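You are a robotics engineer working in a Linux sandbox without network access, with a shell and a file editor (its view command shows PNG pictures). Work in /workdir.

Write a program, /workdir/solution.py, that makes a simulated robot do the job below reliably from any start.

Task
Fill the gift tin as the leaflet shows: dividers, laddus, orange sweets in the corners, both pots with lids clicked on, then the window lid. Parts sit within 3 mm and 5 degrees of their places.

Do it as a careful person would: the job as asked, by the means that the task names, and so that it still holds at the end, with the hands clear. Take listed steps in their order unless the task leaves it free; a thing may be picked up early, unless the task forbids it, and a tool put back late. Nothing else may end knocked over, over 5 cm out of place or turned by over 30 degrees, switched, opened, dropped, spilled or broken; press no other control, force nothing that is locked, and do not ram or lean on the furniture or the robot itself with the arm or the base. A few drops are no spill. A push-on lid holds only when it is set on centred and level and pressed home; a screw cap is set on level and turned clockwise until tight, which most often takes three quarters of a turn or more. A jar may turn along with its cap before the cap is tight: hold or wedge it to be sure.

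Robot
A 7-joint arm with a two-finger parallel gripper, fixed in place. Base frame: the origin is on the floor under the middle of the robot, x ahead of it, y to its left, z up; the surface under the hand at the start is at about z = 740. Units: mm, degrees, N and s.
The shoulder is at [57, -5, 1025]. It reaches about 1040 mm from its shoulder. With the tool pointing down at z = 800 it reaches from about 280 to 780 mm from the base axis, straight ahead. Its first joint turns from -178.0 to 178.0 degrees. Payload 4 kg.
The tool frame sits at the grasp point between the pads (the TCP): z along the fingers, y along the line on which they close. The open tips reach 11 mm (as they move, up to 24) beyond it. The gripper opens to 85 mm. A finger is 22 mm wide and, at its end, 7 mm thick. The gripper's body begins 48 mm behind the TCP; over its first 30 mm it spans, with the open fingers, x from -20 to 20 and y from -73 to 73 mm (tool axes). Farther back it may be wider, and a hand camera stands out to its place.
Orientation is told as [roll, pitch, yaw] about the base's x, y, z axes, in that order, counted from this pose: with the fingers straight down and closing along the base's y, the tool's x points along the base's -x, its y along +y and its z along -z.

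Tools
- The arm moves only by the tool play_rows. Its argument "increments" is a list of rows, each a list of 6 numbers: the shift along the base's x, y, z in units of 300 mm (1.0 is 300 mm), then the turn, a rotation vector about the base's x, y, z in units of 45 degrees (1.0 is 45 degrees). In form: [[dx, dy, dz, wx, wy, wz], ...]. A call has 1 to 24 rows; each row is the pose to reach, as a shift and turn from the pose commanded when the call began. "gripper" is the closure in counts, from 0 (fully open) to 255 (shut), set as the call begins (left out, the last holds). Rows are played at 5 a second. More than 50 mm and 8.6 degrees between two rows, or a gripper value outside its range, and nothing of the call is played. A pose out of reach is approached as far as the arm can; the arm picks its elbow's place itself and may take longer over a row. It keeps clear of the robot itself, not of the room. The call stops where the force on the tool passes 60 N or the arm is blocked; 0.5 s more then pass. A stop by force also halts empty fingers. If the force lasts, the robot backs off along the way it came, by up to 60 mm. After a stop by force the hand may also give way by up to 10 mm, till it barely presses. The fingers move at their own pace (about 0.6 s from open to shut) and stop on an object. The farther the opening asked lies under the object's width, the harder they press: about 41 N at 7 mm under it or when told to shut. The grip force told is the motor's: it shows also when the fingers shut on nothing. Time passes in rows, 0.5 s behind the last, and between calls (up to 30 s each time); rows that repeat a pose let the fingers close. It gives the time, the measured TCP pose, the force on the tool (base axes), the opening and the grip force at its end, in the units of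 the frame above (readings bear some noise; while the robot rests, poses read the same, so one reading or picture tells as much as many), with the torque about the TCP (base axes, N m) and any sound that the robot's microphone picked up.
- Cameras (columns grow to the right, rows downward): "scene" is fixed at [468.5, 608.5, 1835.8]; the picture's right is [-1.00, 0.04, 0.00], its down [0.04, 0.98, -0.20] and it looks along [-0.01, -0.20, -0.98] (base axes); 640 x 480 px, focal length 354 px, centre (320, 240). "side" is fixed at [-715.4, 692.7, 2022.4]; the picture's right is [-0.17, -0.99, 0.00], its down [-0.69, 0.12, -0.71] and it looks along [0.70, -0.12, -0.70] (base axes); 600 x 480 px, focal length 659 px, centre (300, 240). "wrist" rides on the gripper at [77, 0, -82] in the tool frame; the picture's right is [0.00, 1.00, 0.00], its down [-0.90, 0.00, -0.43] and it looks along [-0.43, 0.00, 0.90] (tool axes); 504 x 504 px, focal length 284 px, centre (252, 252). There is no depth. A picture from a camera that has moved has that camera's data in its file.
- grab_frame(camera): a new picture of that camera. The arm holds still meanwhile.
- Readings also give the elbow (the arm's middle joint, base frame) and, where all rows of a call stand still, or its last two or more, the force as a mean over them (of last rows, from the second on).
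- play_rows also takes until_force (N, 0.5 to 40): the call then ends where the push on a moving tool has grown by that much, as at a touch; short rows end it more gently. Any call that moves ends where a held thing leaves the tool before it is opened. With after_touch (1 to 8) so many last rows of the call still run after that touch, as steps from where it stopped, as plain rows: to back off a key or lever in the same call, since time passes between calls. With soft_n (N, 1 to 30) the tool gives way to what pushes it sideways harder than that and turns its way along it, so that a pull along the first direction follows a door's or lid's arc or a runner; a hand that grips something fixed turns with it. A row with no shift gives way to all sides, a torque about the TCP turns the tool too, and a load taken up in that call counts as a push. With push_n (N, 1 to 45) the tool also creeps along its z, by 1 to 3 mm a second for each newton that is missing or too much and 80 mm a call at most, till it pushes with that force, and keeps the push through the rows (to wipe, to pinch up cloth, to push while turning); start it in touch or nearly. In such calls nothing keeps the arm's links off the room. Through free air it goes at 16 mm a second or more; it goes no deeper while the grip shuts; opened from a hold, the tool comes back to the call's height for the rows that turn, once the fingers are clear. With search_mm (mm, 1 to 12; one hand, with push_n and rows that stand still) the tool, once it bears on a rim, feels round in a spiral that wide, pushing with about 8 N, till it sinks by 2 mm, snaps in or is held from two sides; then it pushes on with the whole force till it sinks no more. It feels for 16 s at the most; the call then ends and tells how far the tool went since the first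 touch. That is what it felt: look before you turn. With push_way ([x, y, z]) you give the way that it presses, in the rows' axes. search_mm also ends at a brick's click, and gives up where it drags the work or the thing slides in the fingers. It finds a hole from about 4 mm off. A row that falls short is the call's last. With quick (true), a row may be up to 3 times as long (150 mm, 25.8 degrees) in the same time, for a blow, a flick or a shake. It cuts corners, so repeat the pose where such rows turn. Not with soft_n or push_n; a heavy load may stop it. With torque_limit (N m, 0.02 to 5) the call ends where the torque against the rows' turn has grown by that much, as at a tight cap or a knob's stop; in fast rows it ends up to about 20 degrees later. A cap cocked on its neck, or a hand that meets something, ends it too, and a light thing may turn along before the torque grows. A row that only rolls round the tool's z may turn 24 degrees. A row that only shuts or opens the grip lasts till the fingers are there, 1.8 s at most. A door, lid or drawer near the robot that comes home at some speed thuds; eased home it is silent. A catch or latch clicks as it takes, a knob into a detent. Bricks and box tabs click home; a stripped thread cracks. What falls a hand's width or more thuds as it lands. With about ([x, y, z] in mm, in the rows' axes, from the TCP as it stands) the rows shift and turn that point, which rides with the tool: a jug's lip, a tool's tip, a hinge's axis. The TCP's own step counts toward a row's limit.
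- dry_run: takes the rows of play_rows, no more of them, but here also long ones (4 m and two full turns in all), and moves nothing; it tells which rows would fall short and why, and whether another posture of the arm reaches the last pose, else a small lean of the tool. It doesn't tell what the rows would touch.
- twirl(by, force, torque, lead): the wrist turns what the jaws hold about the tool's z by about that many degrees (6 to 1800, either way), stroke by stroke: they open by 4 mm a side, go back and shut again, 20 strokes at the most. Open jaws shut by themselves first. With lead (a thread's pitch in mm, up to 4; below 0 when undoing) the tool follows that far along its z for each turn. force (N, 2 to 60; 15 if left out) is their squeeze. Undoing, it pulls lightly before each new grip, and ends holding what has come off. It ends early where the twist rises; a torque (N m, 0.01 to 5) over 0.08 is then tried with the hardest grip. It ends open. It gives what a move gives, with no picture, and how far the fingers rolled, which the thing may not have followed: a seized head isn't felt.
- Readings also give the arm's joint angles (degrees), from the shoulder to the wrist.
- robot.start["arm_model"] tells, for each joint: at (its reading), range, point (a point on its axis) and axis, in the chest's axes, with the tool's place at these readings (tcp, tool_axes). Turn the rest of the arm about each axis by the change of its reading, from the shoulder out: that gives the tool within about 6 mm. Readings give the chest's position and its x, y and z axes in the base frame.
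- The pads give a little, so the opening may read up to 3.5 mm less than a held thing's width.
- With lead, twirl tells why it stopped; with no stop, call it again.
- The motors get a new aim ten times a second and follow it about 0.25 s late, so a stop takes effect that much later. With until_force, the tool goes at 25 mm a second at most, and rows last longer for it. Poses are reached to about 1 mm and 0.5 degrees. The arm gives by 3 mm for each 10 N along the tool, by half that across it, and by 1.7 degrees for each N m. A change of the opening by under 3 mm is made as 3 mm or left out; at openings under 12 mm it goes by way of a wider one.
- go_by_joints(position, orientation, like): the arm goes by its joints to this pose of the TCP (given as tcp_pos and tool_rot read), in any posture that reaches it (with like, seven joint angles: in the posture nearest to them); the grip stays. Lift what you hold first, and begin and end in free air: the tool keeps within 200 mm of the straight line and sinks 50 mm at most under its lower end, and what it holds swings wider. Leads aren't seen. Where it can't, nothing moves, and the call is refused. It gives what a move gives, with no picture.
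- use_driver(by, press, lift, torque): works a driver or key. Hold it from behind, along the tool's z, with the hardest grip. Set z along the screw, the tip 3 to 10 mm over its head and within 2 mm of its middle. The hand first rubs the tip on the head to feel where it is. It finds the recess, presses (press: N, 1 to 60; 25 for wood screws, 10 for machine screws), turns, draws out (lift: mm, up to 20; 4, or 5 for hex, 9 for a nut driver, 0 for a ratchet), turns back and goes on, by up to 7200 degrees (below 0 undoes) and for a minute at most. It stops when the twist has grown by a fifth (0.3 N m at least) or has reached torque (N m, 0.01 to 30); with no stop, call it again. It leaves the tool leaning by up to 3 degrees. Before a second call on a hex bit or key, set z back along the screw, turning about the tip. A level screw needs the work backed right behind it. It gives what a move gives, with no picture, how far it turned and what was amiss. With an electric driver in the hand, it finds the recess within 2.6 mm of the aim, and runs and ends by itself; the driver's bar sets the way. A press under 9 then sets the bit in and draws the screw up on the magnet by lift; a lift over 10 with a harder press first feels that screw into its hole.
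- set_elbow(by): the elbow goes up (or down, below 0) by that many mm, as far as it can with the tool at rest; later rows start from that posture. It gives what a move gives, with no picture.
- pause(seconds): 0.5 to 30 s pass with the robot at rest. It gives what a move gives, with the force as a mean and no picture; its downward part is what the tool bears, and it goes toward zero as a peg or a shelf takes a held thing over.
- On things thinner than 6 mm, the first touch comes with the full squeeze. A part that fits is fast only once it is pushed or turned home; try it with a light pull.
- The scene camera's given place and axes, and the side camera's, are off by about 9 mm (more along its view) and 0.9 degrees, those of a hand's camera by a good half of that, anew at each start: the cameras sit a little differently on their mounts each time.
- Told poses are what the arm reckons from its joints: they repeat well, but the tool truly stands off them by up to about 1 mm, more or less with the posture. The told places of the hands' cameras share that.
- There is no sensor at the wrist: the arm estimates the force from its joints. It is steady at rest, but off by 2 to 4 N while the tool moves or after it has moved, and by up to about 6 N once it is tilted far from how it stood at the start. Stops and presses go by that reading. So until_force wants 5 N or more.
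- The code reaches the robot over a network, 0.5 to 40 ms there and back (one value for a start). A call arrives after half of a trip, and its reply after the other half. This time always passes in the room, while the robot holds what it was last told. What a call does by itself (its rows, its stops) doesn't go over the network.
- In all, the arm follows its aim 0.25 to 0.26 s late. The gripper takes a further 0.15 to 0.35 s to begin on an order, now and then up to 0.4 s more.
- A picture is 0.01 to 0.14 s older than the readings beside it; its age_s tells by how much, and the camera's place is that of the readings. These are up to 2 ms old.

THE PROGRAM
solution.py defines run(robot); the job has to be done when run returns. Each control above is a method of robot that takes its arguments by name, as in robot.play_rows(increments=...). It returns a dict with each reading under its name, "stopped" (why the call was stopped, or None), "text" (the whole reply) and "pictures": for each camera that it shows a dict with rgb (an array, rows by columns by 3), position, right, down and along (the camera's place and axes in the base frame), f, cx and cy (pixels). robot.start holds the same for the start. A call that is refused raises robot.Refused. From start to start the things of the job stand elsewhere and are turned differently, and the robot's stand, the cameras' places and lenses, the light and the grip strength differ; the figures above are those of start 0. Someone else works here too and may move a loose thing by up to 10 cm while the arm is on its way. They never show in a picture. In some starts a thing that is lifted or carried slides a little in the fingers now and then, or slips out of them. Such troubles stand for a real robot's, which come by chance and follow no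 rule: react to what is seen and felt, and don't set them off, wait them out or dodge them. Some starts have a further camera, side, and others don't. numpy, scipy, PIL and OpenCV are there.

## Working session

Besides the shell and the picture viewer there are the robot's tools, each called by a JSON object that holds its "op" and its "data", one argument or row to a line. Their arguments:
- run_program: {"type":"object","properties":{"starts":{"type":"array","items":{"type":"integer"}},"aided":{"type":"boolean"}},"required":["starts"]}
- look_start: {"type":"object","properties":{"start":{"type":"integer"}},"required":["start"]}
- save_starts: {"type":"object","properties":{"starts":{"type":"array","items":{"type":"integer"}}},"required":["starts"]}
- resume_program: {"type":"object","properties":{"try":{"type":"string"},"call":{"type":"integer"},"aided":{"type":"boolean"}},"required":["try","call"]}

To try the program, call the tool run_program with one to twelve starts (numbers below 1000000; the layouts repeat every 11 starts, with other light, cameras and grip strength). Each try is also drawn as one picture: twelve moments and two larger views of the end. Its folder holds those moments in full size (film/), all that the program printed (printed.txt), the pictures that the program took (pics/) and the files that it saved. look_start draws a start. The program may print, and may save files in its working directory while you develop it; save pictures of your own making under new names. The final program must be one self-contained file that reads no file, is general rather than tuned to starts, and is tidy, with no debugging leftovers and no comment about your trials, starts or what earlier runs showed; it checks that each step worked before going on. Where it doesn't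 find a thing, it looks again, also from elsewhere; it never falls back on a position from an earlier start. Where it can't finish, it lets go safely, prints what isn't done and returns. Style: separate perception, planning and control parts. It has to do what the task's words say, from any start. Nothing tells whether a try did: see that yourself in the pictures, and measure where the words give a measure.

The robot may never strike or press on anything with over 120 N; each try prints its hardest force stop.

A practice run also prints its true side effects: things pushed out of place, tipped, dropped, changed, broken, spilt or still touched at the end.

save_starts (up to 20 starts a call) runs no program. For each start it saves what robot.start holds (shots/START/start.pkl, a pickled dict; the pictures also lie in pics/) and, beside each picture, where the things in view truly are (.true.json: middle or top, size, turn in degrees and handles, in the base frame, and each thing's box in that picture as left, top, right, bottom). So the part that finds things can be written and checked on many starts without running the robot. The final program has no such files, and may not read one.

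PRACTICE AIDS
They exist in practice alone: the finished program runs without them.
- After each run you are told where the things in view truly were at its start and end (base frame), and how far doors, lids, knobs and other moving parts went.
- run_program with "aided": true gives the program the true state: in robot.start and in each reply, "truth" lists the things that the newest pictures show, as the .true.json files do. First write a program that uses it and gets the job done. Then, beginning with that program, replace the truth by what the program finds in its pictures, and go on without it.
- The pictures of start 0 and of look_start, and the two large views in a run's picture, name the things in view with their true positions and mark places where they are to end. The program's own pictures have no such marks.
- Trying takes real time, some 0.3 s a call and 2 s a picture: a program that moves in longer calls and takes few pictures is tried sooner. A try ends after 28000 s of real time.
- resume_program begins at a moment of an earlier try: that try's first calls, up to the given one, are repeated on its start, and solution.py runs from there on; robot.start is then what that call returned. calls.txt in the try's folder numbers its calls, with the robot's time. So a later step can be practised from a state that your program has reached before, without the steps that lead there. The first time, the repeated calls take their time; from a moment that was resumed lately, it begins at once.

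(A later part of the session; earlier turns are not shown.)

```bash
cd /workdir; cat src/50_bench*
```

```text
# ----------------------------------------------------------------------------------------------
# The job: getting about, looking, and keeping track of the parts
# ----------------------------------------------------------------------------------------------

@dataclass(eq=False)
class Part:
    """A part, where it was last seen, and the number of its place once it sits there."""

    kind: Kind
    pose: np.ndarray
    place: int = None
    clicked: bool = False
    tumbled: bool = False
    put_off: int = 0


class Bench:
    """What is known about the things on the table, and the hand's ways among them."""

    def __init__(self, robot):
        self.arm = Arm(robot)
        self.eyes = Eyes(robot, self.arm)
        self.reach = Reach(robot.start)
        self.table, self.tray_yaw = TABLE_HEIGHT, 0.0
        self.fixtures, self.parts, self.missed_at = {}, [], []
        self.tin_in_doubt = False
        self.load = np.zeros((0, 3))

    @property
    def tin(self):
        return self.fixtures[TIN]

    def loose(self, kind):
        return [part for part in self.parts if part.kind is kind and part.place is None]

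    def lacks(self, kind):
        return sum(part.kind is kind for part in self.parts) < len(PLACES[kind])

    def known(self):
        return [(part.kind, part.pose) for part in self.parts]

    def forget(self, part):
        self.parts.remove(part)
        self.missed_at.append(part.pose)

    def obstacles(self, near, but=()):
        things = list(self.fixtures.items()) + [(p.kind, p.pose) for p in self.parts if p not in but]
        return [obstacle for kind, pose in things if kind is LEAFLET or apart(pose, near) < 300
                for obstacle in obstacles_of(kind, pose)]

    # Getting about

    def clears_leaflet(self, tool, margin=20):
        if LEAFLET not in self.fixtures:
            return True
        points = apply(tool, np.vstack([hand_points(self.arm.asked_gap), self.load]))
        return intrusion(points, obstacles_of(LEAFLET, self.fixtures[LEAFLET]), margin) == 0

    def lifted(self, tool):
        """The pose, raised if need be till the hand and its load pass over everything."""
        lowest = apply(tool, np.vstack([finger_points(0), hand_points(OPEN_GAP), self.load]))[:, 2].min()
        top = max([self.table + CARRY_HEIGHT] + [part.pose[2, 3] + part.kind.height + 10 for part in self.parts])
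        return raised(tool, max(0.0, top - lowest))

    def rise(self):
        arm = self.arm
        if self.lifted(arm.aim)[2, 3] > arm.aim[2, 3] + 6:
            arm.move([raised(arm.aim, 6), self.lifted(arm.aim)], 15)

    def travel(self, goal, gap=None):
        """Goes up, across and down to the goal; the opening changes once the hand is up."""
        arm, above = self.arm, self.lifted(goal)
        if arm.wound_up and not len(self.load):
            self.unwind()
        self.rise()
        route = self.reach.route(arm.aim, above, arm.joints[6], self.clears_leaflet)
        if goal[2, 3] < above[2, 3] - 1:
            route += [moved(above, offset(above, goal) * share) for share in (0.3, 0.6, 0.85, 1)]
        arm.move(route, 20 if len(self.load) else 45, gap)

    def look(self, target, distance, twist=0.0, least_lean=10):
        """A picture from the hand camera, with the fingers open, of what stands at a pose."""
        middle = raised(target, 20)[:3, 3]
        tool = view_pose(self.reach, self.eyes.mount, middle, distance, self.reach.polar(middle)[1] + twist,
                         lambda pose: self.clears_leaflet(pose, 35), least_lean)
        if tool is None:
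            raise Mishap("no view point is within reach")
        self.travel(self.lifted(tool), OPEN_GAP)
        return self.without_leaflet(self.eyes.wrist())

    def without_leaflet(self, view):
        """The view less the leaflet, on which the parts are printed."""
        if LEAFLET in self.fixtures:
            view.hide(apply(self.fixtures[LEAFLET], LEAFLET_FACE))
        return view

    def parking(self, bearing, twist=0.0):
        return frame(self.reach.point(330, bearing, self.table + 300), hand_rotation(bearing + twist))

    def park(self, bearing=0.0):
        """Draws the hand in, out of the fixed cameras' way."""
        self.travel(self.parking(bearing), OPEN_GAP)

    def unwind(self):
        """Draws the empty hand in, and straightens the arm by way of a pose in which the wrist is stretched out."""
        arm, bearing = self.arm, self.reach.polar(self.arm.aim[:3, 3])[1]
        with suppress(Mishap):
            self.rise()
            arm.move([self.parking(bearing, self.reach.twist(arm.aim))])
        if arm.pose[2, 3] > self.table + 180:
            arm.swing(frame(self.reach.point(600, bearing, self.table + 400), hand_rotation(bearing, 70)), 0)
            arm.swing(self.parking(bearing), 70)

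    # Finding

    def overviews(self):
        """Pictures from the fixed cameras, with the hand parked here and there."""
        for bearing in (0, -40, 35):
            self.park(bearing)
            for name in self.eyes.fixed_cameras:
                yield self.without_leaflet(self.eyes.fixed(name))

    def survey(self):
        """Finds the tin and the leaflet, calibrates the hand camera and counts the parts."""
        for view in self.overviews():
            found = {kind: spot(kind, view, self.reach.shoulder, 1200, self.table) for kind in (TIN, LEAFLET)}
            self.fixtures.update({kind: poses[0] for kind, poses in found.items() if poses})
            if len(self.fixtures) == len(found) and self.calibrate():
                break
        else:
            raise DeadEnd("the tin or the leaflet wasn't found")
        self.without_leaflet(view)
        for kind in PLACES:
            for hint in self.hints(kind, view):
                if self.lacks(kind):
                    self.parts += [Part(*found) for found in self.scan(kind, hint)[1]]
        on_tray = [part for part in self.parts if part.kind in (POT,) + SWEETS]
        if len(on_tray) > 3:
            rows = row_direction([part.pose for part in on_tray])
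            self.tray_yaw = yaw_of(self.tin) + wrap(rows - yaw_of(self.tin), 180)
        for part in self.parts:
            if part.kind.is_round:
                part.pose = level(*part.pose[:3, 3], self.tray_yaw)

    def calibrate(self):
        """Measures the hand camera's true place together with the tin; tells whether that worked."""
        views = [self.look(self.tin, 230, twist, lean) for twist, lean in ((0, 12), (-90, 8), (90, 8))]
        self.eyes.mount_error = mount_from_gripper(views[0]).x
        for view in views:
            view.camera = view.tool @ self.eyes.mount
        for rough in spot(TIN, views[0], self.tin[:3, 3], 200, self.table)[:1]:
            rough, _ = refine(tin_outline, views[:1], rough, (9, 9, 1, FIXED, FIXED, 3), (8, 4, 2),
                              [span(8, 1), span(8, 1), [0], [0], [0], span(3, 1)])
            self.eyes.mount_error, tin, fit = mount_and_tin(views, self.eyes.mount_error, rough)
            if fit.share > 0.7:
                self.fixtures[TIN], self.table = tin, tin[2, 3]
                return True
        return False

    def measure_tin(self, view):
        """Updates the tin's pose from a close view."""
        tin, fit = refine(rim_outline, [view], self.tin, (1, 1, FIXED, FIXED, FIXED, 0.4), (6, 3, 2))
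        if fit.visible > 20 and (fit.share < 0.3 or fit.share < 0.7 and perched_tin(view, self.tin) is not None):
            self.tin_in_doubt = True
            raise Mishap("the tin isn't where it was")
        if fit.share > 0.5:
            self.fixtures[TIN] = level(*tin[:2, 3], self.tin[2, 3], yaw_of(tin))

    def shove_tin(self, perched):
        poses = plan_shove(self.reach, perched, self.tin, self.obstacles(self.tin))
        if poses is None:
            raise DeadEnd("the tin can't be brought back into its frame")
        start, end = poses
        self.travel(start, 0)
        self.arm.feel(end, 8)
        self.arm.move([start], 5)

    def find_tin(self):
        """Looks for the tin again; what sits in it has gone along."""
        for _ in range(6):
            view = self.look(self.tin, 260)
            if (perched := perched_tin(view, self.tin)) is None:
                break
            self.shove_tin(perched)
        tin = find_box(TIN, view, self.tin[:3, 3], 200, self.table)
        if tin is None:
            raise Mishap("the tin wasn't found")
        tin = level(*tin[:3, 3], yaw_of(self.tin) + wrap(yaw_of(tin) - yaw_of(self.tin), 180))
        for part in self.parts:
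            if lies_in(self.tin, part.pose):
                part.pose = tin @ inverse(self.tin) @ part.pose
        self.fixtures[TIN], self.tin_in_doubt = tin, False

    def hints(self, kind, view):
        """Places at which a fixed camera shows something like an upright part of this kind."""
        for pose in spot(RACK if kind in DIVIDERS else kind, view, self.reach.shoulder, 1100, self.table, 0.4):
            if not any(part.kind.is_round and apart(part.pose, pose) < 30 for part in self.parts):
                yield pose

    def strays(self, kind, view, middle, reach):
        return spot_strays(kind, view, middle, reach, self.table, self.known())

    def scan(self, kind, target):
        """Looks round a place. Gives the view, and the upright parts in it that weren't known."""
        try:
            view = self.look(target, 230 if kind in DIVIDERS else 280)
        except Mishap as mishap:
            print(f"Can't look there: {mishap}.")
            return None, []
        found = []
        if kind is not WINDOW_LID and lies_in(self.tin, target):
            self.measure_tin(view)
        if kind in DIVIDERS:
            rack = find_box(RACK, view, target[:3, 3], 200, self.table)
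            if rack is not None:
                self.fixtures[RACK] = rack
                found += find_dividers(view, rack)
        if kind is WINDOW_LID:
            found.append((kind, find_box(kind, view, target[:3, 3], 200, self.table)))
        if not kind.is_round:
            found += [(kind, confirm(kind, view, self.tin @ place, SEATED[kind])) for place in PLACES[kind]]
        return view, self.update(found + self.round_parts(view, target, 180))

    def round_parts(self, view, middle, reach):
        return [(kind, level(*pose[:3, 3], self.tray_yaw)) for kind in ROUND_KINDS
                for pose in find_round(kind, view, middle[:3, 3], reach, self.table, self.tin)]

    def update(self, found):
        """Updates the loose parts that are among these kinds and poses; gives back the rest."""
        new = []
        for kind, pose in (entry for entry in found if entry[1] is not None):
            same = [part for part in self.parts if part.kind is kind and apart(part.pose, pose) < 20]
            if same and same[0].place is None and not same[0].tumbled:
                same[0].pose = pose
            if not same and not any(other is kind and apart(pose, at) < 20 for other, at in new):
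                new.append((kind, pose))
        return new

    def examine(self, kind, rough):
        """Looks from three sides at what may be a stray part, and enters it if it is one."""
        distance = 175 if kind.is_round else 210 if kind in DIVIDERS else 280
        middle = level(*middle_of(kind, rough)[:2], self.table)
        outward = turn("z", self.reach.polar(middle[:3, 3])[1])
        try:
            views = [self.look(shifted(middle, outward @ aside), distance, least_lean=16)
                     for aside in ((-32, 68, 0), (52, 0, 0), (-32, -68, 0))]
        except Mishap as mishap:
            print(f"Can't look there: {mishap}.")
            return
        pose = measure_stray(kind, views, rough, self.known(), self.table)
        if pose is not None:
            self.parts.append(Part(kind, pose, tumbled=tilt_of(pose) > 0.1))

    def search(self, kind, target):
        """Looks round a place for parts that have been moved or have fallen."""
        view, new = self.scan(kind, target)
        if view is None:
            return
        for other, pose in new:
            self.examine(other, pose)
        for pose in self.strays(kind, view, target[:3, 3], 180):
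            if self.lacks(kind):
                self.examine(kind, pose)

    def places_to_search(self, kind):
        """What the fixed cameras hint at, then the whole table."""
        for view in self.overviews():
            yield from itertools.islice(self.hints(kind, view), 3)
            yield from self.strays(kind, view, self.reach.shoulder, 1100)
        top, bearing = self.eyes.fixed(), self.reach.polar(self.tin[:3, 3])[1]
        for radius, aside in itertools.product((620, 860, 400), (0, 22, 44, 66, -22, -44, -66)):
            point = self.reach.point(radius, bearing + aside, self.table)
            if top.shows(top.project(point), top.clear):
                yield frame(point)

    def find(self, kind):
        """The loose parts of this kind, after a search for any that has gone astray."""
        if self.tin_in_doubt:
            self.find_tin()
        for target in self.missed_at:
            self.search(kind, target)
        targets, self.missed_at = itertools.chain(self.missed_at, self.places_to_search(kind)), []
        while self.lacks(kind) and (target := next(targets, None)) is not None:
            self.search(kind, target)
        if not self.loose(kind):
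            raise DeadEnd(f"no {kind.name} was found")
        return self.loose(kind)

    def bare_rest(self, kind, grip):
        """A pose on a bare patch of the table in which to set down what this grip takes."""
        spare = np.vstack([circle(radius, 0, 8) for radius in ((30, 60, 90) if kind.is_round else [30])])
        rests = table_rests(self.reach, kind, grip, self.table)
        for view in self.overviews():
            for rest in rests:
                ground = apply(rest, hull_of(kind)[::9, None]) * (1, 1, 0) + UP * self.table + spare
                if (view.sample(view.mask("table"), view.project(ground)).mean() > 0.99
                        and rise_to_clear(grip.tool_at(rest), [OPEN_GAP], self.obstacles(rest), 15) == 0):
                    return rest
        raise Mishap("there is no room to set it down")
```

```bash
cd /workdir; cat src/60_packer*
```

```text
# ----------------------------------------------------------------------------------------------
# The job: moving the parts into the tin
# ----------------------------------------------------------------------------------------------

# A part counts as sitting in its place within these limits; they ease with each try at centring it.
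TOLERANCES, HEIGHT_TOLERANCE, TILT_TOLERANCE = (1.8, 1.8, 2.2, 2.6), 2.8, 3.0
ENTRY_HEIGHT, PRESS_GAP, SPARE_TRIES = 25.0, 14.0, 16


class Packer:
    """Takes one part after the other, sets it in its place and checks it there."""

    def __init__(self, bench):
        self.bench, self.arm, self.eyes = bench, bench.arm, bench.eyes
        self.part = self.grip = self.held = None
        self.setbacks, self.reopenings, self.tried = 0, 0, []

    def open_places(self, kind):
        taken = [part.place for part in self.bench.parts if part.kind is kind]
        return [number for number in range(len(PLACES[kind])) if number not in taken]

    def open_steps(self):
        return [kind for kind in PLACES if self.open_places(kind)]

    def place_pose(self, kind, number):
        return self.bench.tin @ PLACES[kind][number]

    def pack(self):
        """Works through the steps, going back to an earlier one if its part is found amiss."""
        tries = {kind: len(places) + SPARE_TRIES for kind, places in PLACES.items()}
        while self.open_steps():
            kind = self.open_steps()[0]
            tries[kind] -= 1
            if tries[kind] < 0:
                raise DeadEnd(f"a {kind.name} keeps going wrong")
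            try:
                self.fill_place(kind)
                self.setbacks = 0
            except Mishap as mishap:
                print(f"{kind.name.capitalize()}: {mishap}.")
                self.setbacks += 1
                self.recover()

    def fill_place(self, kind):
        """Brings a part into one of the open places, or a tumbled one a stage nearer to it."""
        part, number = self.choose(kind)
        if part.tumbled or self.setbacks % 4 == 3 or kind is WINDOW_LID and lies_in(self.bench.tin, part.pose):
            self.rescue(part, number)
            return
        in_place = is_near(part.pose, self.place_pose(kind, number)) and (kind is not POT_LID or part.clicked)
        if not in_place or not (kind.is_round or self.sits(part, number, self.look_at(kind, number))):
            if kind is WINDOW_LID:
                self.inspect()
            self.transfer(part, number, self.approach(part, number))
        self.settle(part, number)
        if kind is WINDOW_LID:
            self.look_through(part)

    def transfer(self, part, number, grip):
        self.take(part, grip)
        clicks = self.arm.clicks
        self.set_in(number, grip.spin)
        self.let_go()
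        if part.kind is POT_LID:
            self.press_home(part, clicks)

    # Taking

    def choose(self, kind):
        """The next part and place: first what has tumbled or lies amiss in the tin, else the farthest part."""
        bench, numbers = self.bench, self.open_places(kind)
        part = max(bench.find(kind), key=lambda p: (-p.put_off, p.tumbled, lies_in(bench.tin, p.pose),
                                                    bench.reach.polar(p.pose[:3, 3])[0]))
        if part.tumbled or not lies_in(bench.tin, part.pose):
            others = [p.pose for p in bench.loose(kind) if p is not part]
            return part, min(numbers, key=lambda n: any(apart(self.place_pose(kind, n), at) < 22 for at in others))
        number = min(numbers, key=lambda n: apart(self.place_pose(kind, n), part.pose))
        place_yaw = yaw_of(self.place_pose(kind, number))
        turned = 0 if kind.is_round else wrap(yaw_of(part.pose) - place_yaw, 180)
        part.pose = level(*part.pose[:3, 3], place_yaw + turned)
        return part, number

    def around(self, pose, part):
        """What the fingers have to keep clear of near a pose, when they handle this part."""
        own = [p for p in self.bench.parts if p is part and p.kind is not WINDOW_LID
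               or p.kind is POT and part.kind is POT_LID and apart(p.pose, pose) < 15]
        return self.bench.obstacles(pose, own) + [Obstacle(level(*pose[:2, 3], self.bench.table), (900, 900), 0)]

    def plan(self, part, number, grips):
        place = self.place_pose(part.kind, number)
        around_place = [] if part.kind is WINDOW_LID else self.around(place, part)
        around_part = self.around(grips[0].thing, part) if grips else []
        return plan_transfer(self.bench.reach, part.kind, grips, place, around_part, around_place)

    def standing_grip(self, part, number):
        """The grip for an upright part: higher for a divider that is hemmed in, lower for a sweet that may slip."""
        grip = self.plan(part, number, standing_grips(part.kind, part.pose))
        if grip is None:
            part.tumbled = True
            raise Mishap("it can't be taken as it stands")
        if part.kind in DIVIDERS and self.setbacks == 2:
            return replace(grip, rise=grip.handling.higher)
        if part.kind in SWEETS and grip.rise == 0 and (self.setbacks or lean_of(grip.tool) > 16):
            return replace(grip, rise=-2.0)
        return grip

    def approach(self, part, number):
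        """Hovers over an upright part, measures it there and gives the grip for it."""
        bench = self.bench
        bench.travel(raised(self.standing_grip(part, number).tool, HOVER), OPEN_GAP)
        view = bench.without_leaflet(self.eyes.wrist())
        pose = confirm(part.kind, view, part.pose)
        bench.update(bench.round_parts(view, part.pose, 120))
        if pose is None:
            bench.forget(part)
            raise Mishap("it isn't where it was seen")
        part.pose = pose
        return self.standing_grip(part, number)

    def holds(self):
        return self.grip.handling.squeeze + 1.5 < self.arm.gap < self.grip.handling.widest

    def straddle(self, tool, gap, spare=0.0):
        """Lowers the open fingers to a pose, or till they touch at most spare mm above it."""
        if self.arm.misses(tool) > 25:
            self.bench.travel(backed(tool, 45), gap)
        self.arm.feel(tool, 7, 3)
        if self.arm.misses(tool) > spare + 2.5:
            raise Mishap("the fingers met something on the way down")
        if self.arm.stopped:
            self.arm.back_off(1)

    def take(self, part, grip):
        """Shuts the fingers on a part. Beside a tumbled one they go as deep as they can."""
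        arm, kind = self.arm, part.kind
        self.part, self.grip = part, grip
        spare = grip.rise if part.tumbled and kind is not WINDOW_LID else 0.0
        self.straddle(raised(grip.tool, grip.rise - spare), grip.handling.approach, spare)
        arm.grip(grip.handling.squeeze)
        if arm.stopped or not self.holds():
            raise Mishap("the fingers didn't get it")
        part.pose, part.tumbled = grip.thing, tilt_of(grip.thing) > 1
        self.held = inverse(arm.pose) @ grip.thing
        self.held[1, 3] -= middle_of(kind, self.held)[1]
        self.bench.load = apply(self.held, hull_of(kind)[::7])

    # Rescuing

    def rescue(self, part, number):
        """Takes a part however it lies, and sets it down in a way that is better to take."""
        bench, kind = self.bench, part.kind
        if part.put_off:
            bench.forget(part)
            return
        part.tumbled = True
        grips = (edge_grips if kind in DIVIDERS else round_grips if kind.is_round else standing_grips)(kind, part.pose)
        around = [replace(obstacle, half=(obstacle.half[0] - 4,) * 2) if obstacle.is_round else obstacle
                  for obstacle in self.around(part.pose, part)]
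        grip = plan_lift(bench.reach, kind, shunning(grips, self.tried), around)
        direct = self.face_grip(part, number, part.pose) if kind in DIVIDERS else None
        if direct and not (grip and grip.cost + 35 < direct.cost):
            self.tried.append(direct.tool)
            self.transfer(part, number, direct)
            self.settle(part, number)
            return
        if grip is None:
            part.put_off += 1
            raise Mishap("there is no room to take it")
        self.tried.append(grip.tool)
        rest = self.corner_rest(part, number, grip) if kind in DIVIDERS else bench.bare_rest(kind, grip)
        if kind.is_round and grip.handling.approach < HANDLING[kind].approach:
            self.part, self.grip = part, grip
            self.pinch(kind, raised(grip.tool, drawing_rise(kind, grip, around)), HANDLING[kind].approach,
                       grip.handling.approach)
        self.take(part, grip)
        self.set_down(rest)
        bench.parts.remove(part)
        bench.examine(kind, part.pose)
        if bench.lacks(kind):
            bench.missed_at.append(rest)

    def face_grip(self, part, number, pose):
        return self.plan(part, number, shunning(face_grips(part.kind, pose), self.tried))

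    def corner_rest(self, part, number, grip):
        """The pose across a corner of the tin from which a flat divider is best taken on."""
        kind, reach, options = part.kind, self.bench.reach, []
        for rest in corner_rests(kind, self.bench.tin, np.sign(grip.thing[2, 1])):
            tool = grip.tool_at(rest)
            if reach.allows(tool, raised(tool, HOVER), most_twist=RESCUE_TWIST):
                onward = self.face_grip(part, number, rest)
                options += [(onward.cost + reach.stretch(tool) / 50, rest)] if onward else []
        if not options:
            raise Mishap("there is no room to set it down")
        return min(options, key=lambda option: option[0])[1]

    def set_down(self, rest):
        goal = self.goal_for(rest)
        self.bench.travel(raised(goal, 25))
        self.arm.feel(raised(goal, -8), 6, 2.5)
        self.arm.back_off(0.5)
        self.let_go(max(self.grip.handling.approach, HANDLING[self.part.kind].approach))

    # Setting in

    def goal_for(self, place):
        return place @ inverse(self.held)

    def measure_held(self, view):
        """Notes how the part sits in the fingers, if it has slid."""
        kind, expected = self.part.kind, view.tool @ self.held
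        if kind.is_round:
            spread = (3, 3, 3, FIXED, FIXED, FIXED)
        else:
            spread = (3, 3, 3, 2, 2, 3) if kind is WINDOW_LID else (3, 1, 1, FIXED, FIXED, 0.5)
        pose, fit = refine(kind.outline, [view], expected, spread, (8, 4, 2),
                           inside=kind.colour if kind in SWEETS else None)
        if fit.share > 0.45 and not (kind in SWEETS and np.linalg.norm(offset(pose, expected)[:3]) < 2):
            self.held = inverse(view.tool) @ pose
        if kind.is_round:
            view.hide(apply(view.tool @ self.held, lathe([(kind.half[0], 0), (kind.half[0], kind.height)])))

    def target(self, number, spin, view=None):
        """Where the held part has to go; a pot lid goes where its pot stands in the view."""
        kind = self.part.kind
        place = self.place_pose(kind, number) @ level(0, 0, 0, spin)
        if kind is POT_LID:
            pot = next(p for p in self.bench.parts if p.kind is POT and p.place == number)
            if view is not None:
                pose, fit = refine(POT.outline, [view], pot.pose, standing(POT), (7, 3, 2))
                pot.pose = pose if fit.hits > 14 and fit.share > 0.55 else pot.pose
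            place[:2, 3] = pot.pose[:2, 3]
        return place

    def set_in(self, number, spin):
        """Carries the held part over its place, looks, and sets it in; it may take several tries."""
        bench, kind = self.bench, self.part.kind
        handling = HANDLING[kind]
        for _ in range(3):
            bench.travel(raised(self.goal_for(self.target(number, spin)), handling.over))
            view = self.eyes.wrist()
            if not self.holds():
                raise Mishap("it has left the fingers")
            self.measure_held(view)
            if kind is not WINDOW_LID:
                bench.measure_tin(view)
            place = self.target(number, spin, view)
            self.arm.move([raised(self.goal_for(place), handling.over - 2)], 5)
            lower = self.cap if kind is POT_LID else self.lower if kind.is_round else self.seat
            if lower(place):
                return
            self.arm.back_off(5)
        bench.missed_at.append(place)
        raise Mishap("it won't go into its place")

    def lower(self, place):
        """Lowers a round part into its cell as far as the fingers can follow it."""
        handling, goal = HANDLING[self.part.kind], self.goal_for(place)
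        drop = rise_to_clear(goal, (handling.release, handling.width), self.around(place, self.part))
        return self.arm.feel(raised(goal, drop), 6, 2.5) < 4 and self.holds()

    def seat(self, place):
        """Lowers a close-fitting part, feeling for the way in wherever it meets an edge."""
        arm, goal = self.arm, self.goal_for(place)
        height, stalls = arm.feel(raised(goal, ENTRY_HEIGHT), 6, 2.5) + ENTRY_HEIGHT, 0
        guided, deep_enough = (6, 12) if self.part.kind in DIVIDERS else (11, 7)
        while height > guided and stalls < 10 and self.holds():
            arm.wiggle(raised(goal, height - 3), min(1 + 0.4 * stalls, 3))
            stalls = stalls + 1 if arm.pose[2, 3] - goal[2, 3] > height - 1 else 0
            height = arm.pose[2, 3] - goal[2, 3]
        return height < 12 and self.holds() and arm.feel(raised(goal, -4)) < deep_enough

    def cap(self, place):
        """Sets a pot lid on with a light push; tells whether it has slipped over the pot's neck."""
        arm, goal, clicks = self.arm, self.goal_for(place), self.arm.clicks
        if arm.feel(raised(goal, -4)) > 9:
            return False
        arm.press(10)
        return self.holds() and (arm.clicks > clicks or arm.pose[2, 3] < goal[2, 3] + 3)

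    def press_home(self, lid, clicks):
        """Presses on the middle of a pot lid with the finger tips, ever harder, unless a new click has been heard."""
        arm = self.arm
        if arm.clicks == clicks:
            rotation = arm.pose[:3, :3]
            tool = frame(raised(lid.pose, POT_LID.height)[:3, 3] - rotation[:, 2] * tip_reach(PRESS_GAP), rotation)
            tool = raised(tool, 11 * np.sin(np.radians(lean_of(tool))))
            arm.move([raised(arm.aim, 16), raised(tool, 8)], 8)
            arm.grip(PRESS_GAP)
            arm.feel(raised(tool, -5))
            for force in (15, 22, 30, 38, 45):
                if arm.clicks == clicks:
                    arm.press(force)
            arm.back_off(8)
        lid.clicked = arm.clicks > clicks
        if not lid.clicked:
            raise Mishap("it doesn't click")

    def let_go(self, gap=None):
        self.part.pose = self.arm.pose @ self.held
        self.part.tumbled = tilt_of(self.part.pose) > 5
        self.arm.grip(gap or self.grip.handling.release)
        self.part = self.held = None
        self.bench.load = np.zeros((0, 3))

    # Checking and recovering

    def look_at(self, kind, number):
        """A view that suits a place: from straight above, or at a slant for a divider's height."""
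        bench, place = self.bench, self.place_pose(kind, number)
        if kind is WINDOW_LID:
            return bench.look(place, 230)
        if kind in DIVIDERS:
            place = min((place @ level(0, side, 0) for side in (80, -80)), key=partial(apart, bench.tin))
        view = bench.look(place, 160, least_lean=16)
        bench.measure_tin(view)
        return view

    def sits(self, part, number, view, tolerance=TOLERANCES[-1]):
        """Whether the view shows the part in its place; it is booked there or as loose accordingly."""
        place = self.place_pose(part.kind, number)
        pose = confirm(part.kind, view, place, SEATED[part.kind])
        part.place = None
        if pose is None:
            self.bench.forget(part)
            raise Mishap(f"no {part.kind.name} shows in its place")
        part.pose, miss = pose, offset(place, pose)
        if np.hypot(*miss[:2]) < tolerance and abs(miss[2]) < HEIGHT_TOLERANCE and max(abs(miss[3:])) < TILT_TOLERANCE:
            part.place = number
        return part.place is not None

    def settle(self, part, number):
        """Checks a part in its place, and pushes a round one to the middle of its cell if need be."""
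        kind = part.kind
        for tolerance in TOLERANCES if kind.is_round else TOLERANCES[-1:]:
            if self.sits(part, number, self.look_at(kind, number), tolerance):
                return
            if tolerance < TOLERANCES[-1]:
                self.centre(part, self.place_pose(kind, number))
        raise Mishap("it sits off its place")

    def centre(self, part, place):
        tool, gap = plan_centring(self.bench.reach, part.kind, part.pose, place, self.around(place, part))
        if tool is None:
            raise Mishap("there is no room to centre it")
        self.pinch(part.kind, tool, gap, HANDLING[part.kind].release)

    def pinch(self, kind, tool, first_gap, last_gap):
        """Shuts the fingers on a round part and opens them again, which leaves it midway between them."""
        self.straddle(tool, first_gap)
        self.arm.grip(HANDLING[kind].squeeze)
        self.arm.grip(last_gap)

    def inspect(self):
        """A last look at the sweets and the pots before the tin is closed."""
        view = self.bench.look(self.bench.tin, 200, least_lean=16)
        self.bench.measure_tin(view)
        for part in list(self.bench.parts):
            if part.kind in (POT_LID,) + SWEETS and part.place is not None:
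                place = self.place_pose(part.kind, part.place)
                pose = confirm(part.kind, view, place)
                if pose is None or apart(pose, place) > 2.3:
                    self.settle(part, part.place)

    def look_through(self, lid):
        """Checks through the window that closing the tin hasn't shaken the sweets out of their places."""
        view = self.bench.look(self.bench.tin, 240, least_lean=16)
        for bar in WINDOW_BARS:
            view.hide(apply(lid.pose, bar))
        tin = closed_tin(view, self.bench.tin, [(kind, place) for kind in DIVIDERS for place in PLACES[kind]])
        seen = [(confirm(kind, view, tin @ place), tin @ place) for kind in SWEETS for place in PLACES[kind]]
        if self.reopenings < 3 and any(pose is not None and apart(pose, place) > 3 for pose, place in seen):
            lid.place, self.reopenings = None, self.reopenings + 1
            raise Mishap("the sweets have shifted under it")

    def recover(self):
        """Frees the hand: what it still holds goes back to where it was taken from."""
        arm, bench, part = self.arm, self.bench, self.part
        if part is None:
            return
        try:
            if self.held is not None and self.holds():
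                bench.travel(raised(self.goal_for(part.pose), 45))
                if part.kind in DIVIDERS and not part.tumbled:
                    self.seat(part.pose)
                else:
                    arm.feel(self.goal_for(part.pose), 6, 2.5)
        except Mishap as mishap:
            print(f"Putting it back: {mishap}.")
        if self.held is not None:
            part.pose = level(*(arm.pose @ self.held)[:2, 3], bench.table)
        bench.forget(part)
        arm.grip(max(arm.asked_gap, self.grip.handling.release))
        self.part = self.held = None
        bench.load = np.zeros((0, 3))


def run(robot):
    bench = Bench(robot)
    packer = Packer(bench)
    try:
        bench.survey()
        packer.pack()
        print("The tin is filled and closed.")
    except (Mishap, DeadEnd) as reason:
        print(f"Giving up: {reason}. Not done:", ", ".join(kind.name for kind in packer.open_steps()))
    try:
        bench.park()
    except Mishap as mishap:
        print(f"The hand can't be parked: {mishap}.")
```

```bash
cd /workdir; cat dev/sub.py; cat dev/go.py; cat dev/resume.py | head -60; grep -n "" runs/037_start70/log.txt | sed -n '/ 59[0-9] /,$p' | head -5; tail -n 150 runs/037_start70/log.txt | cut -c1-200 | head -120
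```

```text
def sub(f,a,b,n=1):
    import glob
    f=glob.glob(f'/workdir/src/{f}*')[0] if f[0].isdigit() else f
    t=open(f).read(); assert t.count(a)>=1,(f,a); assert n==0 or t.count(a)==n,(f,a,t.count(a)); open(f,'w').write(t.replace(a,b))
# practice overlay: go on from the state named in dev/go.txt ("run/state_N.pk steps")
def run(robot):
    robot=_Rob(robot); path,steps=open('/workdir/dev/go.txt').read().split()
    b=_restore(robot,'/workdir/runs/'+path); p=Packer(b); left=[int(steps)]; f0=Packer.fill_place
    def f(s,k):
        left[0]-=1
        if left[0]<0: raise DeadEnd('end of test')
        f0(s,k)
    Packer.fill_place=f
    try: p.pack(); print('The tin is filled')
    except DeadEnd as e: print(f'Giving up {e}')
    finally: _pk.dump(_OVER, open('over.pk', 'wb'))
# practice overlay: go on from a saved bench state (RESUME = path of a state file)
def _restore(robot, path):
    st = _pk.load(open(path, 'rb')); kinds = {k.name: k for k in (TIN, RACK, LEAFLET, *PLACES)}
    first = _pk.load(open('/workdir/shots/0/start.pkl', 'rb'))
    robot.start = {**first, **robot.start, 'pictures': {'scene': 0}, 'stopped': None}; _LAST[0] = robot.start
    b = Bench(robot); b.table, b.tray_yaw, b.eyes.mount_error = st['table'], st['tray_yaw'], st['mount']
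    b.fixtures = {kinds[k]: v for k, v in st['fixtures'].items()}; b.arm.aim, b.arm.asked_gap = st['aim'], st['gap']
    b.parts = [Part(kinds[p[0]], *p[1:]) for p in st['parts']]; b.missed_at = st.get('missed', [])
    return b
   fit orange sweet v129 x[-0.1 -0.5 -0.6 0.0 0.0 0.0] 110/144 c1.00 at [646.7 166.0 739.7] 153.4
  examine orange sweet v127 [646.7 166.0 758.6] tilt 0 x 153 up 0 tumbled False TRUTH kesari sweet [647.0, 166.0, 758.0] d[0.3 0.0 -0.6] yaw 138.0 tilt 0
===== orange sweet 0 t=1458
   #769 n=14 z=841.5 e[0.4 0.6 -0.7 0.0 0.1 -0.1] F[1 0 0] gap 84.8/85 g0 q[3 55 -29 64 25 67 62] 
   picture 130 wrist call#771 by f fill_place approach
   fit orange sweet v130 x[0.4 -1.0 0.0 0.0 0.0 0.0] 41/48 c1.00 at [646.8 167.0 740.1] 153.4
   fit orange sweet v130 x[0.0 -0.3 0.0 0.0 0.0 0.0] 48/48 c1.00 at [646.9 166.2 740.1] 153.4
   .fit orange sweet v130 x[0.0 0.5 -1.5 0.0 0.0 0.0] 45/48 c1.00 at [646.7 167.9 742.6] -0.0
   .fit orange sweet v130 x[0.1 -1.6 -4.8 0.0 0.0 0.0] 48/48 c1.00 at [646.8 165.8 739.3] -0.0
   .fit orange sweet v130 x[-0.1 0.7 0.0 0.0 0.0 0.0] 41/48 c1.00 at [646.7 166.9 740.1] -0.0
   .fit orange sweet v130 x[0.0 -0.1 0.0 0.0 0.0 0.0] 47/48 c1.00 at [646.8 166.1 740.1] -0.0
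  take orange sweet cost 5.8 at [646.9 166.2 758.6] tilt 0 lean 0 roll -0 twist 3 rise 0.0 gap 52 spin 0 stretch 613 in hand [0.0 0.0 23.6]
   #772 n=16 z=827.6 e[0.2 0.3 0.4 -0.3 0.0 0.0] F[0 -2 -1] gap 52.1/52 g0 q[10 53 -12 65 11 63 -4] 
   #773 n=16 until=7 z=783.0 e[0.2 -1.3 0.8 -0.3 0.0 0.0] F[1 0 1] gap 52.1/52 g0 q[11 56 -11 67 11 58 -4] 
   #774 n=3 z=783.1 e[0.3 -0.2 0.7 0.3 0.0 -0.1] F[1 1 0] gap 35.9/28 g23 q[10 56 -11 68 11 57 -4] 
   #775 n=5 z=848.0 e[-0.7 -0.6 -0.1 0.2 0.0 -0.1] F[1 0 -1] gap 35.9/28 g23 q[10 51 -12 64 10 65 -3] 
   #776 n=24 z=848.1 e[-0.2 -0.2 0.0 -0.3 -0.2 0.2] F[2 -2 -1] gap 35.9/28 g22 q[53 51 -5 63 5 65 -56] 
   #777 n=8 z=833.7 e[-0.3 -0.3 0.0 -0.1 0.0 0.1] F[1 -1 -1] gap 35.9/28 g23 q[58 52 -6 64 6 64 -64] 
   picture 131 wrist call#779 by fill_place transfer set_in
   TRUTH held kesari sweet [357.0, 538.0, 810.0] d[-0.5 0.3 0.6] yaw 120.0 tilt 0
   fit orange sweet v131 x[0.2 0.4 -1.4 0.0 0.0 0.0] 24/35 c0.46 at [357.0 537.5 789.5] 135.1
   fit rim v131 x[-0.1 0.3 0.0 0.0 0.0 -0.1] 82/82 c0.00 at [447.6 519.6 740.1] 134.9
   #780 n=1 z=831.5 e[-0.1 0.1 -0.2 0.0 0.0 -0.3] F[1 -1 -1] gap 35.9/28 g23 q[58 53 -6 64 6 63 -65] 
   #781 n=14 until=6 z=796.7 e[0.2 -0.2 -0.1 -0.1 0.0 -0.3] F[0 0 0] gap 35.9/28 g23 q[58 55 -6 66 6 59 -65] 
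  lower True [0.2 -0.2 4.0 -0.1 0.0 -0.3]
   #782 n=3 z=796.9 e[0.1 -0.1 0.1 -0.1 0.0 0.3] F[0 0 1] gap 40.8/41 g0 q[58 55 -6 66 6 59 -64] 
   #783 n=3 z=830.0 e[-0.2 0.2 0.7 0.1 -0.1 0.2] F[0 0 -2] gap 40.8/41 g0 q[58 53 -6 64 6 63 -64] 
   #784 n=11 z=831.1 e[-0.6 0.6 -0.3 0.1 0.2 0.0] F[1 0 0] gap 84.8/85 g0 q[48 40 -19 98 25 30 -21] 
   picture 132 wrist call#786 by settle look_at look
   fit rim v132 x[0.4 -0.2 0.0 0.0 0.0 0.0] 83/83 c0.00 at [447.5 520.1 740.1] 135.0
   TRUTH placed kesari sweet [358.0, 537.0, 768.0] d[0.6 -1.1 -0.2] yaw 120.0 tilt 0
   fit orange sweet v132 x[-1.0 -0.8 0.0 0.0 0.0 0.0] 34/48 c1.00 at [358.7 538.0 749.7] 135.0
   fit orange sweet v132 x[-0.9 -0.3 0.0 0.0 0.0 0.0] 36/48 c1.00 at [358.3 537.7 749.7] 135.0
  sits True orange sweet 0 [0.9 -0.4 0.0 0.0 0.0 0.0]
===== window lid 0 t=1496
   #787 n=3 z=855.8 e[0.1 -0.1 -0.6 -0.2 0.2 -0.1] F[0 0 0] gap 84.8/85 g0 q[41 41 -19 89 22 37 -17] 
   picture 133 wrist call#789 by fill_place inspect look
   fit rim v133 x[-0.5 -0.1 0.0 0.0 0.0 0.0] 177/178 c0.00 at [447.9 519.8 740.1] 135.0
   fit pot lid v133 x[0.2 -1.4 0.0 0.0 0.0 0.0] 43/48 c0.80 at [430.7 539.0 776.3] 135.0
   fit pot lid v133 x[-1.2 -0.7 0.0 0.0 0.0 0.0] 42/48 c0.94 at [467.2 501.4 776.3] 135.0
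   fit laddu v133 x[-0.1 0.1 0.0 0.0 0.0 0.0] 34/48 c1.00 at [465.9 573.8 749.7] 135.0
   fit laddu v133 x[-0.1 0.0 0.0 0.0 0.0 0.0] 48/48 c1.00 at [466.0 573.9 749.7] 135.0
   fit laddu v133 x[-1.3 -0.2 0.0 0.0 0.0 0.0] 42/48 c0.99 at [503.1 464.9 749.7] 135.0
   fit laddu v133 x[-1.5 -0.1 0.0 0.0 0.0 0.0] 45/48 c0.98 at [503.1 464.7 749.7] 135.0
   fit laddu v133 x[1.1 0.1 0.0 0.0 0.0 0.0] 45/48 c1.00 at [393.0 574.5 749.7] 135.0
   fit laddu v133 x[1.2 0.2 0.0 0.0 0.0 0.0] 47/48 c1.00 at [392.8 574.5 749.7] 135.0
   fit laddu v133 x[-0.1 0.8 0.0 0.0 0.0 0.0] 30/48 c1.00 at [501.6 537.2 749.7] 135.0
   fit laddu v133 x[-0.1 0.7 0.0 0.0 0.0 0.0] 48/48 c1.00 at [501.5 537.3 749.7] 135.0
   fit laddu v133 x[-0.4 -0.2 0.0 0.0 0.0 0.0] 35/48 c0.86 at [430.3 465.6 749.7] 135.0
   fit laddu v133 x[-0.3 -0.2 0.0 0.0 0.0 0.0] 48/48 c0.86 at [430.2 465.6 749.7] 135.0
   fit orange sweet v133 x[-0.3 0.5 0.0 0.0 0.0 0.0] 19/38 c1.00 at [465.8 429.1 749.7] 135.0
   fit orange sweet v133 x[-0.7 0.6 0.0 0.0 0.0 0.0] 25/38 c1.00 at [466.1 428.7 749.7] 135.0
   fit orange sweet v133 x[0.8 2.0 0.0 0.0 0.0 0.0] 17/48 c0.60 at [536.1 500.9 749.7] 135.0
   fit orange sweet v133 x[0.4 1.7 0.0 0.0 0.0 0.0] 21/48 c0.58 at [536.6 500.9 749.7] 135.0
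   #790 n=3 z=831.4 e[0.1 0.4 0.0 -0.1 0.1 0.1] F[0 0 -1] gap 84.8/85 g0 q[37 48 -17 80 20 39 -15] 
   picture 134 wrist call#792 by settle look_at look
   fit rim v134 x[0.0 0.1 0.0 0.0 0.0 -0.1] 103/108 c0.00 at [447.8 519.8 740.1] 135.0
   TRUTH placed kesari sweet [530.0, 502.0, 768.0] d[-8.0 0.4 -0.2] yaw -35.0 tilt 0
   fit orange sweet v134 x[5.9 5.1 0.0 0.0 0.0 0.0] 41/48 c1.00 at [530.2 502.2 749.7] 135.0
   fit orange sweet v134 x[1.5 2.8 0.0 0.0 0.0 0.0] 17/48 c0.68 at [534.9 500.8 749.7] 135.0
  sits False orange sweet 3 [-7.8 0.5 0.0 0.0 0.0 0.0]
  centre orange sweet
   #793 n=8 z=841.9 e[0.1 -0.6 0.2 0.0 -0.1 -0.2] F[0 -2 0] gap 55.9/56 g0 q[40 67 -27 33 25 83 35] 
   #794 n=16 until=7 z=796.3 e[0.0 0.0 -0.4 0.0 0.0 -0.2] F[1 -1 0] gap 55.9/56 g0 q[39 70 -27 36 26 77 34] 
   #795 n=3 z=799.1 e[0.1 0.5 2.5 0.1 -0.1 -0.1] F[0 -1 2] gap 31.6/28 g9 q[39 70 -27 36 26 77 34] 
   #796 n=3 z=797.3 e[-0.1 -0.2 -1.8 0.1 -0.1 -0.1] F[1 -2 -1] gap 40.8/41 g0 q[39 70 -27 37 26 77 34] 
   #797 n=3 z=829.1 e[-0.2 0.0 -0.2 0.1 0.0 -0.1] F[0 -1 -2] gap 40.8/41 g0 q[40 68 -27 35 25 80 35] 
   #798 n=8 z=830.2 e[0.0 0.3 -1.2 0.3 0.0 0.2] F[2 -1 0] gap 85.3/85 g0 q[36 48 -18 81 22 38 -15] 
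   picture 135 wrist call#800 by settle look_at look
   fit rim v135 x[0.1 -0.3 0.0 0.0 0.0 0.0] 105/109 c0.00 at [448.0 520.0 740.1] 134.9
   TRUTH placed kesari sweet [538.0, 503.0, 768.0] d[-0.1 1.2 -0.2] yaw -32.0 tilt 0
   fit orange sweet v135 x[0.5 -0.8 0.0 0.0 0.0 0.0] 43/48 c1.00 at [538.3 502.8 749.7] 134.9
   fit orange sweet v135 x[0.7 -0.6 0.0 0.0 0.0 0.0] 39/48 c1.00 at [538.0 502.7 749.7] 134.9
  sits True orange sweet 3 [0.2 0.9 0.0 0.0 0.0 0.0]
   fit laddu v133 x[0.1 0.1 0.0 0.0 0.0 0.0] 34/48 c0.84 at [393.7 502.0 749.7] 134.9
   fit laddu v133 x[0.0 0.1 0.0 0.0 0.0 0.0] 48/48 c0.84 at [393.8 502.0 749.7] 134.9
   fit orange sweet v133 x[-0.9 0.3 0.0 0.0 0.0 0.0] 30/48 c1.00 at [430.5 609.4 749.7] 134.9
   fit orange sweet v133 x[-0.5 0.1 0.0 0.0 0.0 0.0] 39/48 c1.00 at [430.3 609.8 749.7] 134.9
   fit orange sweet v133 x[-1.1 -0.2 0.0 0.0 0.0 0.0] 34/48 c1.00 at [358.7 537.5 749.7] 134.9
   fit orange sweet v133 x[-1.0 -0.1 0.0 0.0 0.0 0.0] 42/48 c1.00 at [358.6 537.5 749.7] 134.9
   #801 n=11 z=859.7 e[0.2 -0.4 -0.5 -0.1 0.2 0.1] F[0 0 0] gap 85.3/85 g0 q[49 81 -31 32 31 9 1] 
   picture 136 wrist call#803 by f fill_place approach
   fit window lid v136 x[0.2 0.3 0.0 0.0 0.0 0.0] 64/69 c0.92 at [574.3 842.5 740.1] 159.6
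  take window lid cost 39.8 at [574.3 842.5 758.4] tilt 0 lean 63 roll -0 twist 7 rise 5.1 gap 50 spin 0 stretch 709 in hand [-32.6 0.0 28.3]
   #804 n=1 z=849.9 e[0.3 -0.6 -0.4 -0.1 0.2 0.1] F[0 0 0] gap 50.0/50 g0 q[49 81 -31 32 31 8 1] 
   #805 n=15 until=7 z=805.1 e[-0.1 -0.5 -0.2 -0.1 0.2 0.1] F[2 0 0] gap 50.0/50 g0 q[49 86 -31 30 31 6 2] 
   #806 n=3 z=809.6 e[0.9 0.2 4.3 0.3 -0.4 0.2] F[2 0 2] gap 21.9/0 g28 q[49 86 -31 31 32 5 2] 
   #807 n=5 z=871.2 e[-0.8 -0.4 -4.0 -0.1 -0.1 0.1] F[1 0 -3] gap 21.9/0 g29 q[49 79 -30 34 30 9 1] 
   #808 n=1 z=874.9 e[0.3 -0.7 -0.3 -0.1 -0.1 0.1] F[1 -1 -3] gap 21.9/0 g29 q[49 79 -30 33 30 9 1] 
   #809 n=24 z=867.2 e[-0.3 0.4 -0.8 0.1 -0.1 -0.1] F[1 0 -1] gap 21.9/0 g28 q[78 48 21 122 -16 -47 -13] 
   #810 n=1 z=867.3 e[-0.1 0.2 0.5 0.1 0.0 -0.1] F[1 0 -2] gap 21.9/0 g28 q[78 48 21 122 -16 -47 -13] 
   picture 137 wrist call#812 by fill_place transfer set_in
   TRUTH held nut powder pot [431.0, 539.0, 766.0] d[-16.9 18.8 -58.4] yaw -44.0 tilt 0
   fit window lid v137 x[0.2 4.1 0.4 0.1 0.1 -3.3] 82/112 c0.93 at [444.8 517.4 797.8] 131.5
   #813 n=1 z=863.6 e[-0.3 -0.2 -0.8 -0.2 0.0 0.0] F[2 0 -3] gap 21.9/0 g29 q[74 48 20 122 -10 -49 -14] 
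   #814 n=5 until=6 z=851.8 e[0.3 0.2 -0.6 -0.2 0.0 0.0] F[2 0 -1] gap 21.9/0 g29 q[74 50 20 122 -10 -50 -15] 
   #815 n=17 z=848.8 e[-0.2 0.1 0.0 -0.2 0.1 0.0] F[2 1 -2] gap 21.9/0 g29 q[74 51 20 122 -10 -50 -15] 
   #816 n=17 z=846.2 e[-0.4 -0.3 0.4 0.0 0.1 -0.3] F[2 1 -2] gap 21.9/0 g29 q[74 51 20 122 -10 -51 -15] 
   #817 n=17 z=843.0 e[-0.2 0.1 -0.2 0.0 0.1 -0.3] F[2 0 -2] gap 21.9/0 g29 q[74 52 20 121 -10 -51 -15] 
   #818 n=17 z=840.4 e[0.7 0.0 0.4 0.3 0.3 -0.1] F[2 0 -3] gap 21.9/0 g28 q[74 52 19 121 -10 -52 -16] 
   #819 n=17 z=837.3 e[0.0 -0.3 -0.1 0.0 0.0 -0.3] F[1 0 -2] gap 21.9/0 g28 q[74 53 19 121 -10 -52 -15] 
   #820 n=10 until=6.0 z=835.0 e[0.5 1.1 11.6 0.1 0.0 -0.2] F[1 0 0] gap 21.9/0 g29 q[74 53 19 121 -10 -53 -15] stopped in row 5: touch
  seat False [0.5 1.1 7.6 0.1 0.0 -0.2]
   #821 n=2 z=839.8 e[-0.4 -0.5 -0.2 -0.1 0.1 0.0] F[1 0 -3] gap 21.9/0 g29 q[74 52 19 121 -10 -52 -15] 
   #822 n=3 z=874.9 e[-0.2 0.1 0.0 0.0 0.1 0.0] F[2 0 -4] gap 21.9/0 g29 q[74 47 20 122 -10 -47 -13] 
   #823 n=5 z=865.7 e[0.0 -0.2 -0.7 0.0 0.0 -0.2] F[2 -1 -1] gap 21.9/0 g30 q[74 48 20 122 -10 -49 -14] 
   picture 138 wrist call#825 by fill_place transfer set_in
   TRUTH held nut powder pot [431.0, 539.0, 766.0] d[-16.9 19.1 -58.1] yaw -44.0 tilt 0
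   fit window lid v138 x[0.0 -4.9 -0.2 5.5 0.0 -0.4] 96/119 c0.96 at [451.3 523.3 796.9] 134.3
   #826 n=3 z=863.7 e[-0.1 -0.9 0.5 0.0 0.1 0.3] F[1 0 -1] gap 21.9/0 g29 q[74 52 19 126 -11 -62 -15] 
   #827 n=5 until=6 z=850.8 e[0.6 -0.2 -0.4 0.0 0.1 0.3] F[1 1 -1] gap 21.9/0 g29 q[74 54 19 125 -11 -63 -16] 
   #828 n=17 z=848.7 e[0.0 0.3 0.9 0.0 0.1 -0.2] F[1 0 -2] gap 21.9/0 g29 q[74 55 19 125 -12 -63 -16] 
   #829 n=17 z=845.6 e[0.5 0.5 -0.1 -0.1 -0.3 -0.2] F[1 0 -2] gap 21.9/0 g29 q[74 56 18 125 -13 -64 -15] 
   #830 n=17 z=842.9 e[0.3 0.7 0.3 -0.1 -0.3 -0.2] F[0 0 -1] gap 21.9/0 g29 q[75 56 19 125 -13 -64 -16] 
   #831 n=17 z=840.2 e[-0.3 0.1 0.3 -0.2 -0.1 -0.3] F[2 1 -2] gap 21.9/0 g29 q[75 56 19 125 -13 -64 -16] 
   #832 n=17 z=837.4 e[-0.2 0.2 0.2 -0.2 -0.1 -0.3] F[1 0 -2] gap 21.9/0 g29 q[74 57 19 125 -13 -64 -16] 
   #833 n=17 z=834.1 e[0.1 0.0 -0.3 -0.3 0.0 -0.2] F[1 0 -2] gap 21.9/0 g29 q[74 57 18 124 -13 -65 -16] 
   #834 n=9 until=6.0 z=826.1 e[0.0 0.6 3.9 0.0 0.0 -0.1] F[0 0 -1] gap 21.9/0 g29 q[74 59 18 124 -13 -66 -16] stopped in row 9: touch
  seat True [0.0 0.6 -0.1 0.0 0.0 -0.1]
   #835 n=3 z=826.1 e[0.0 0.4 0.0 0.0 0.0 -0.2] F[0 0 -1] gap 42.4/42 g0 q[74 59 18 124 -13 -66 -16] 
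```

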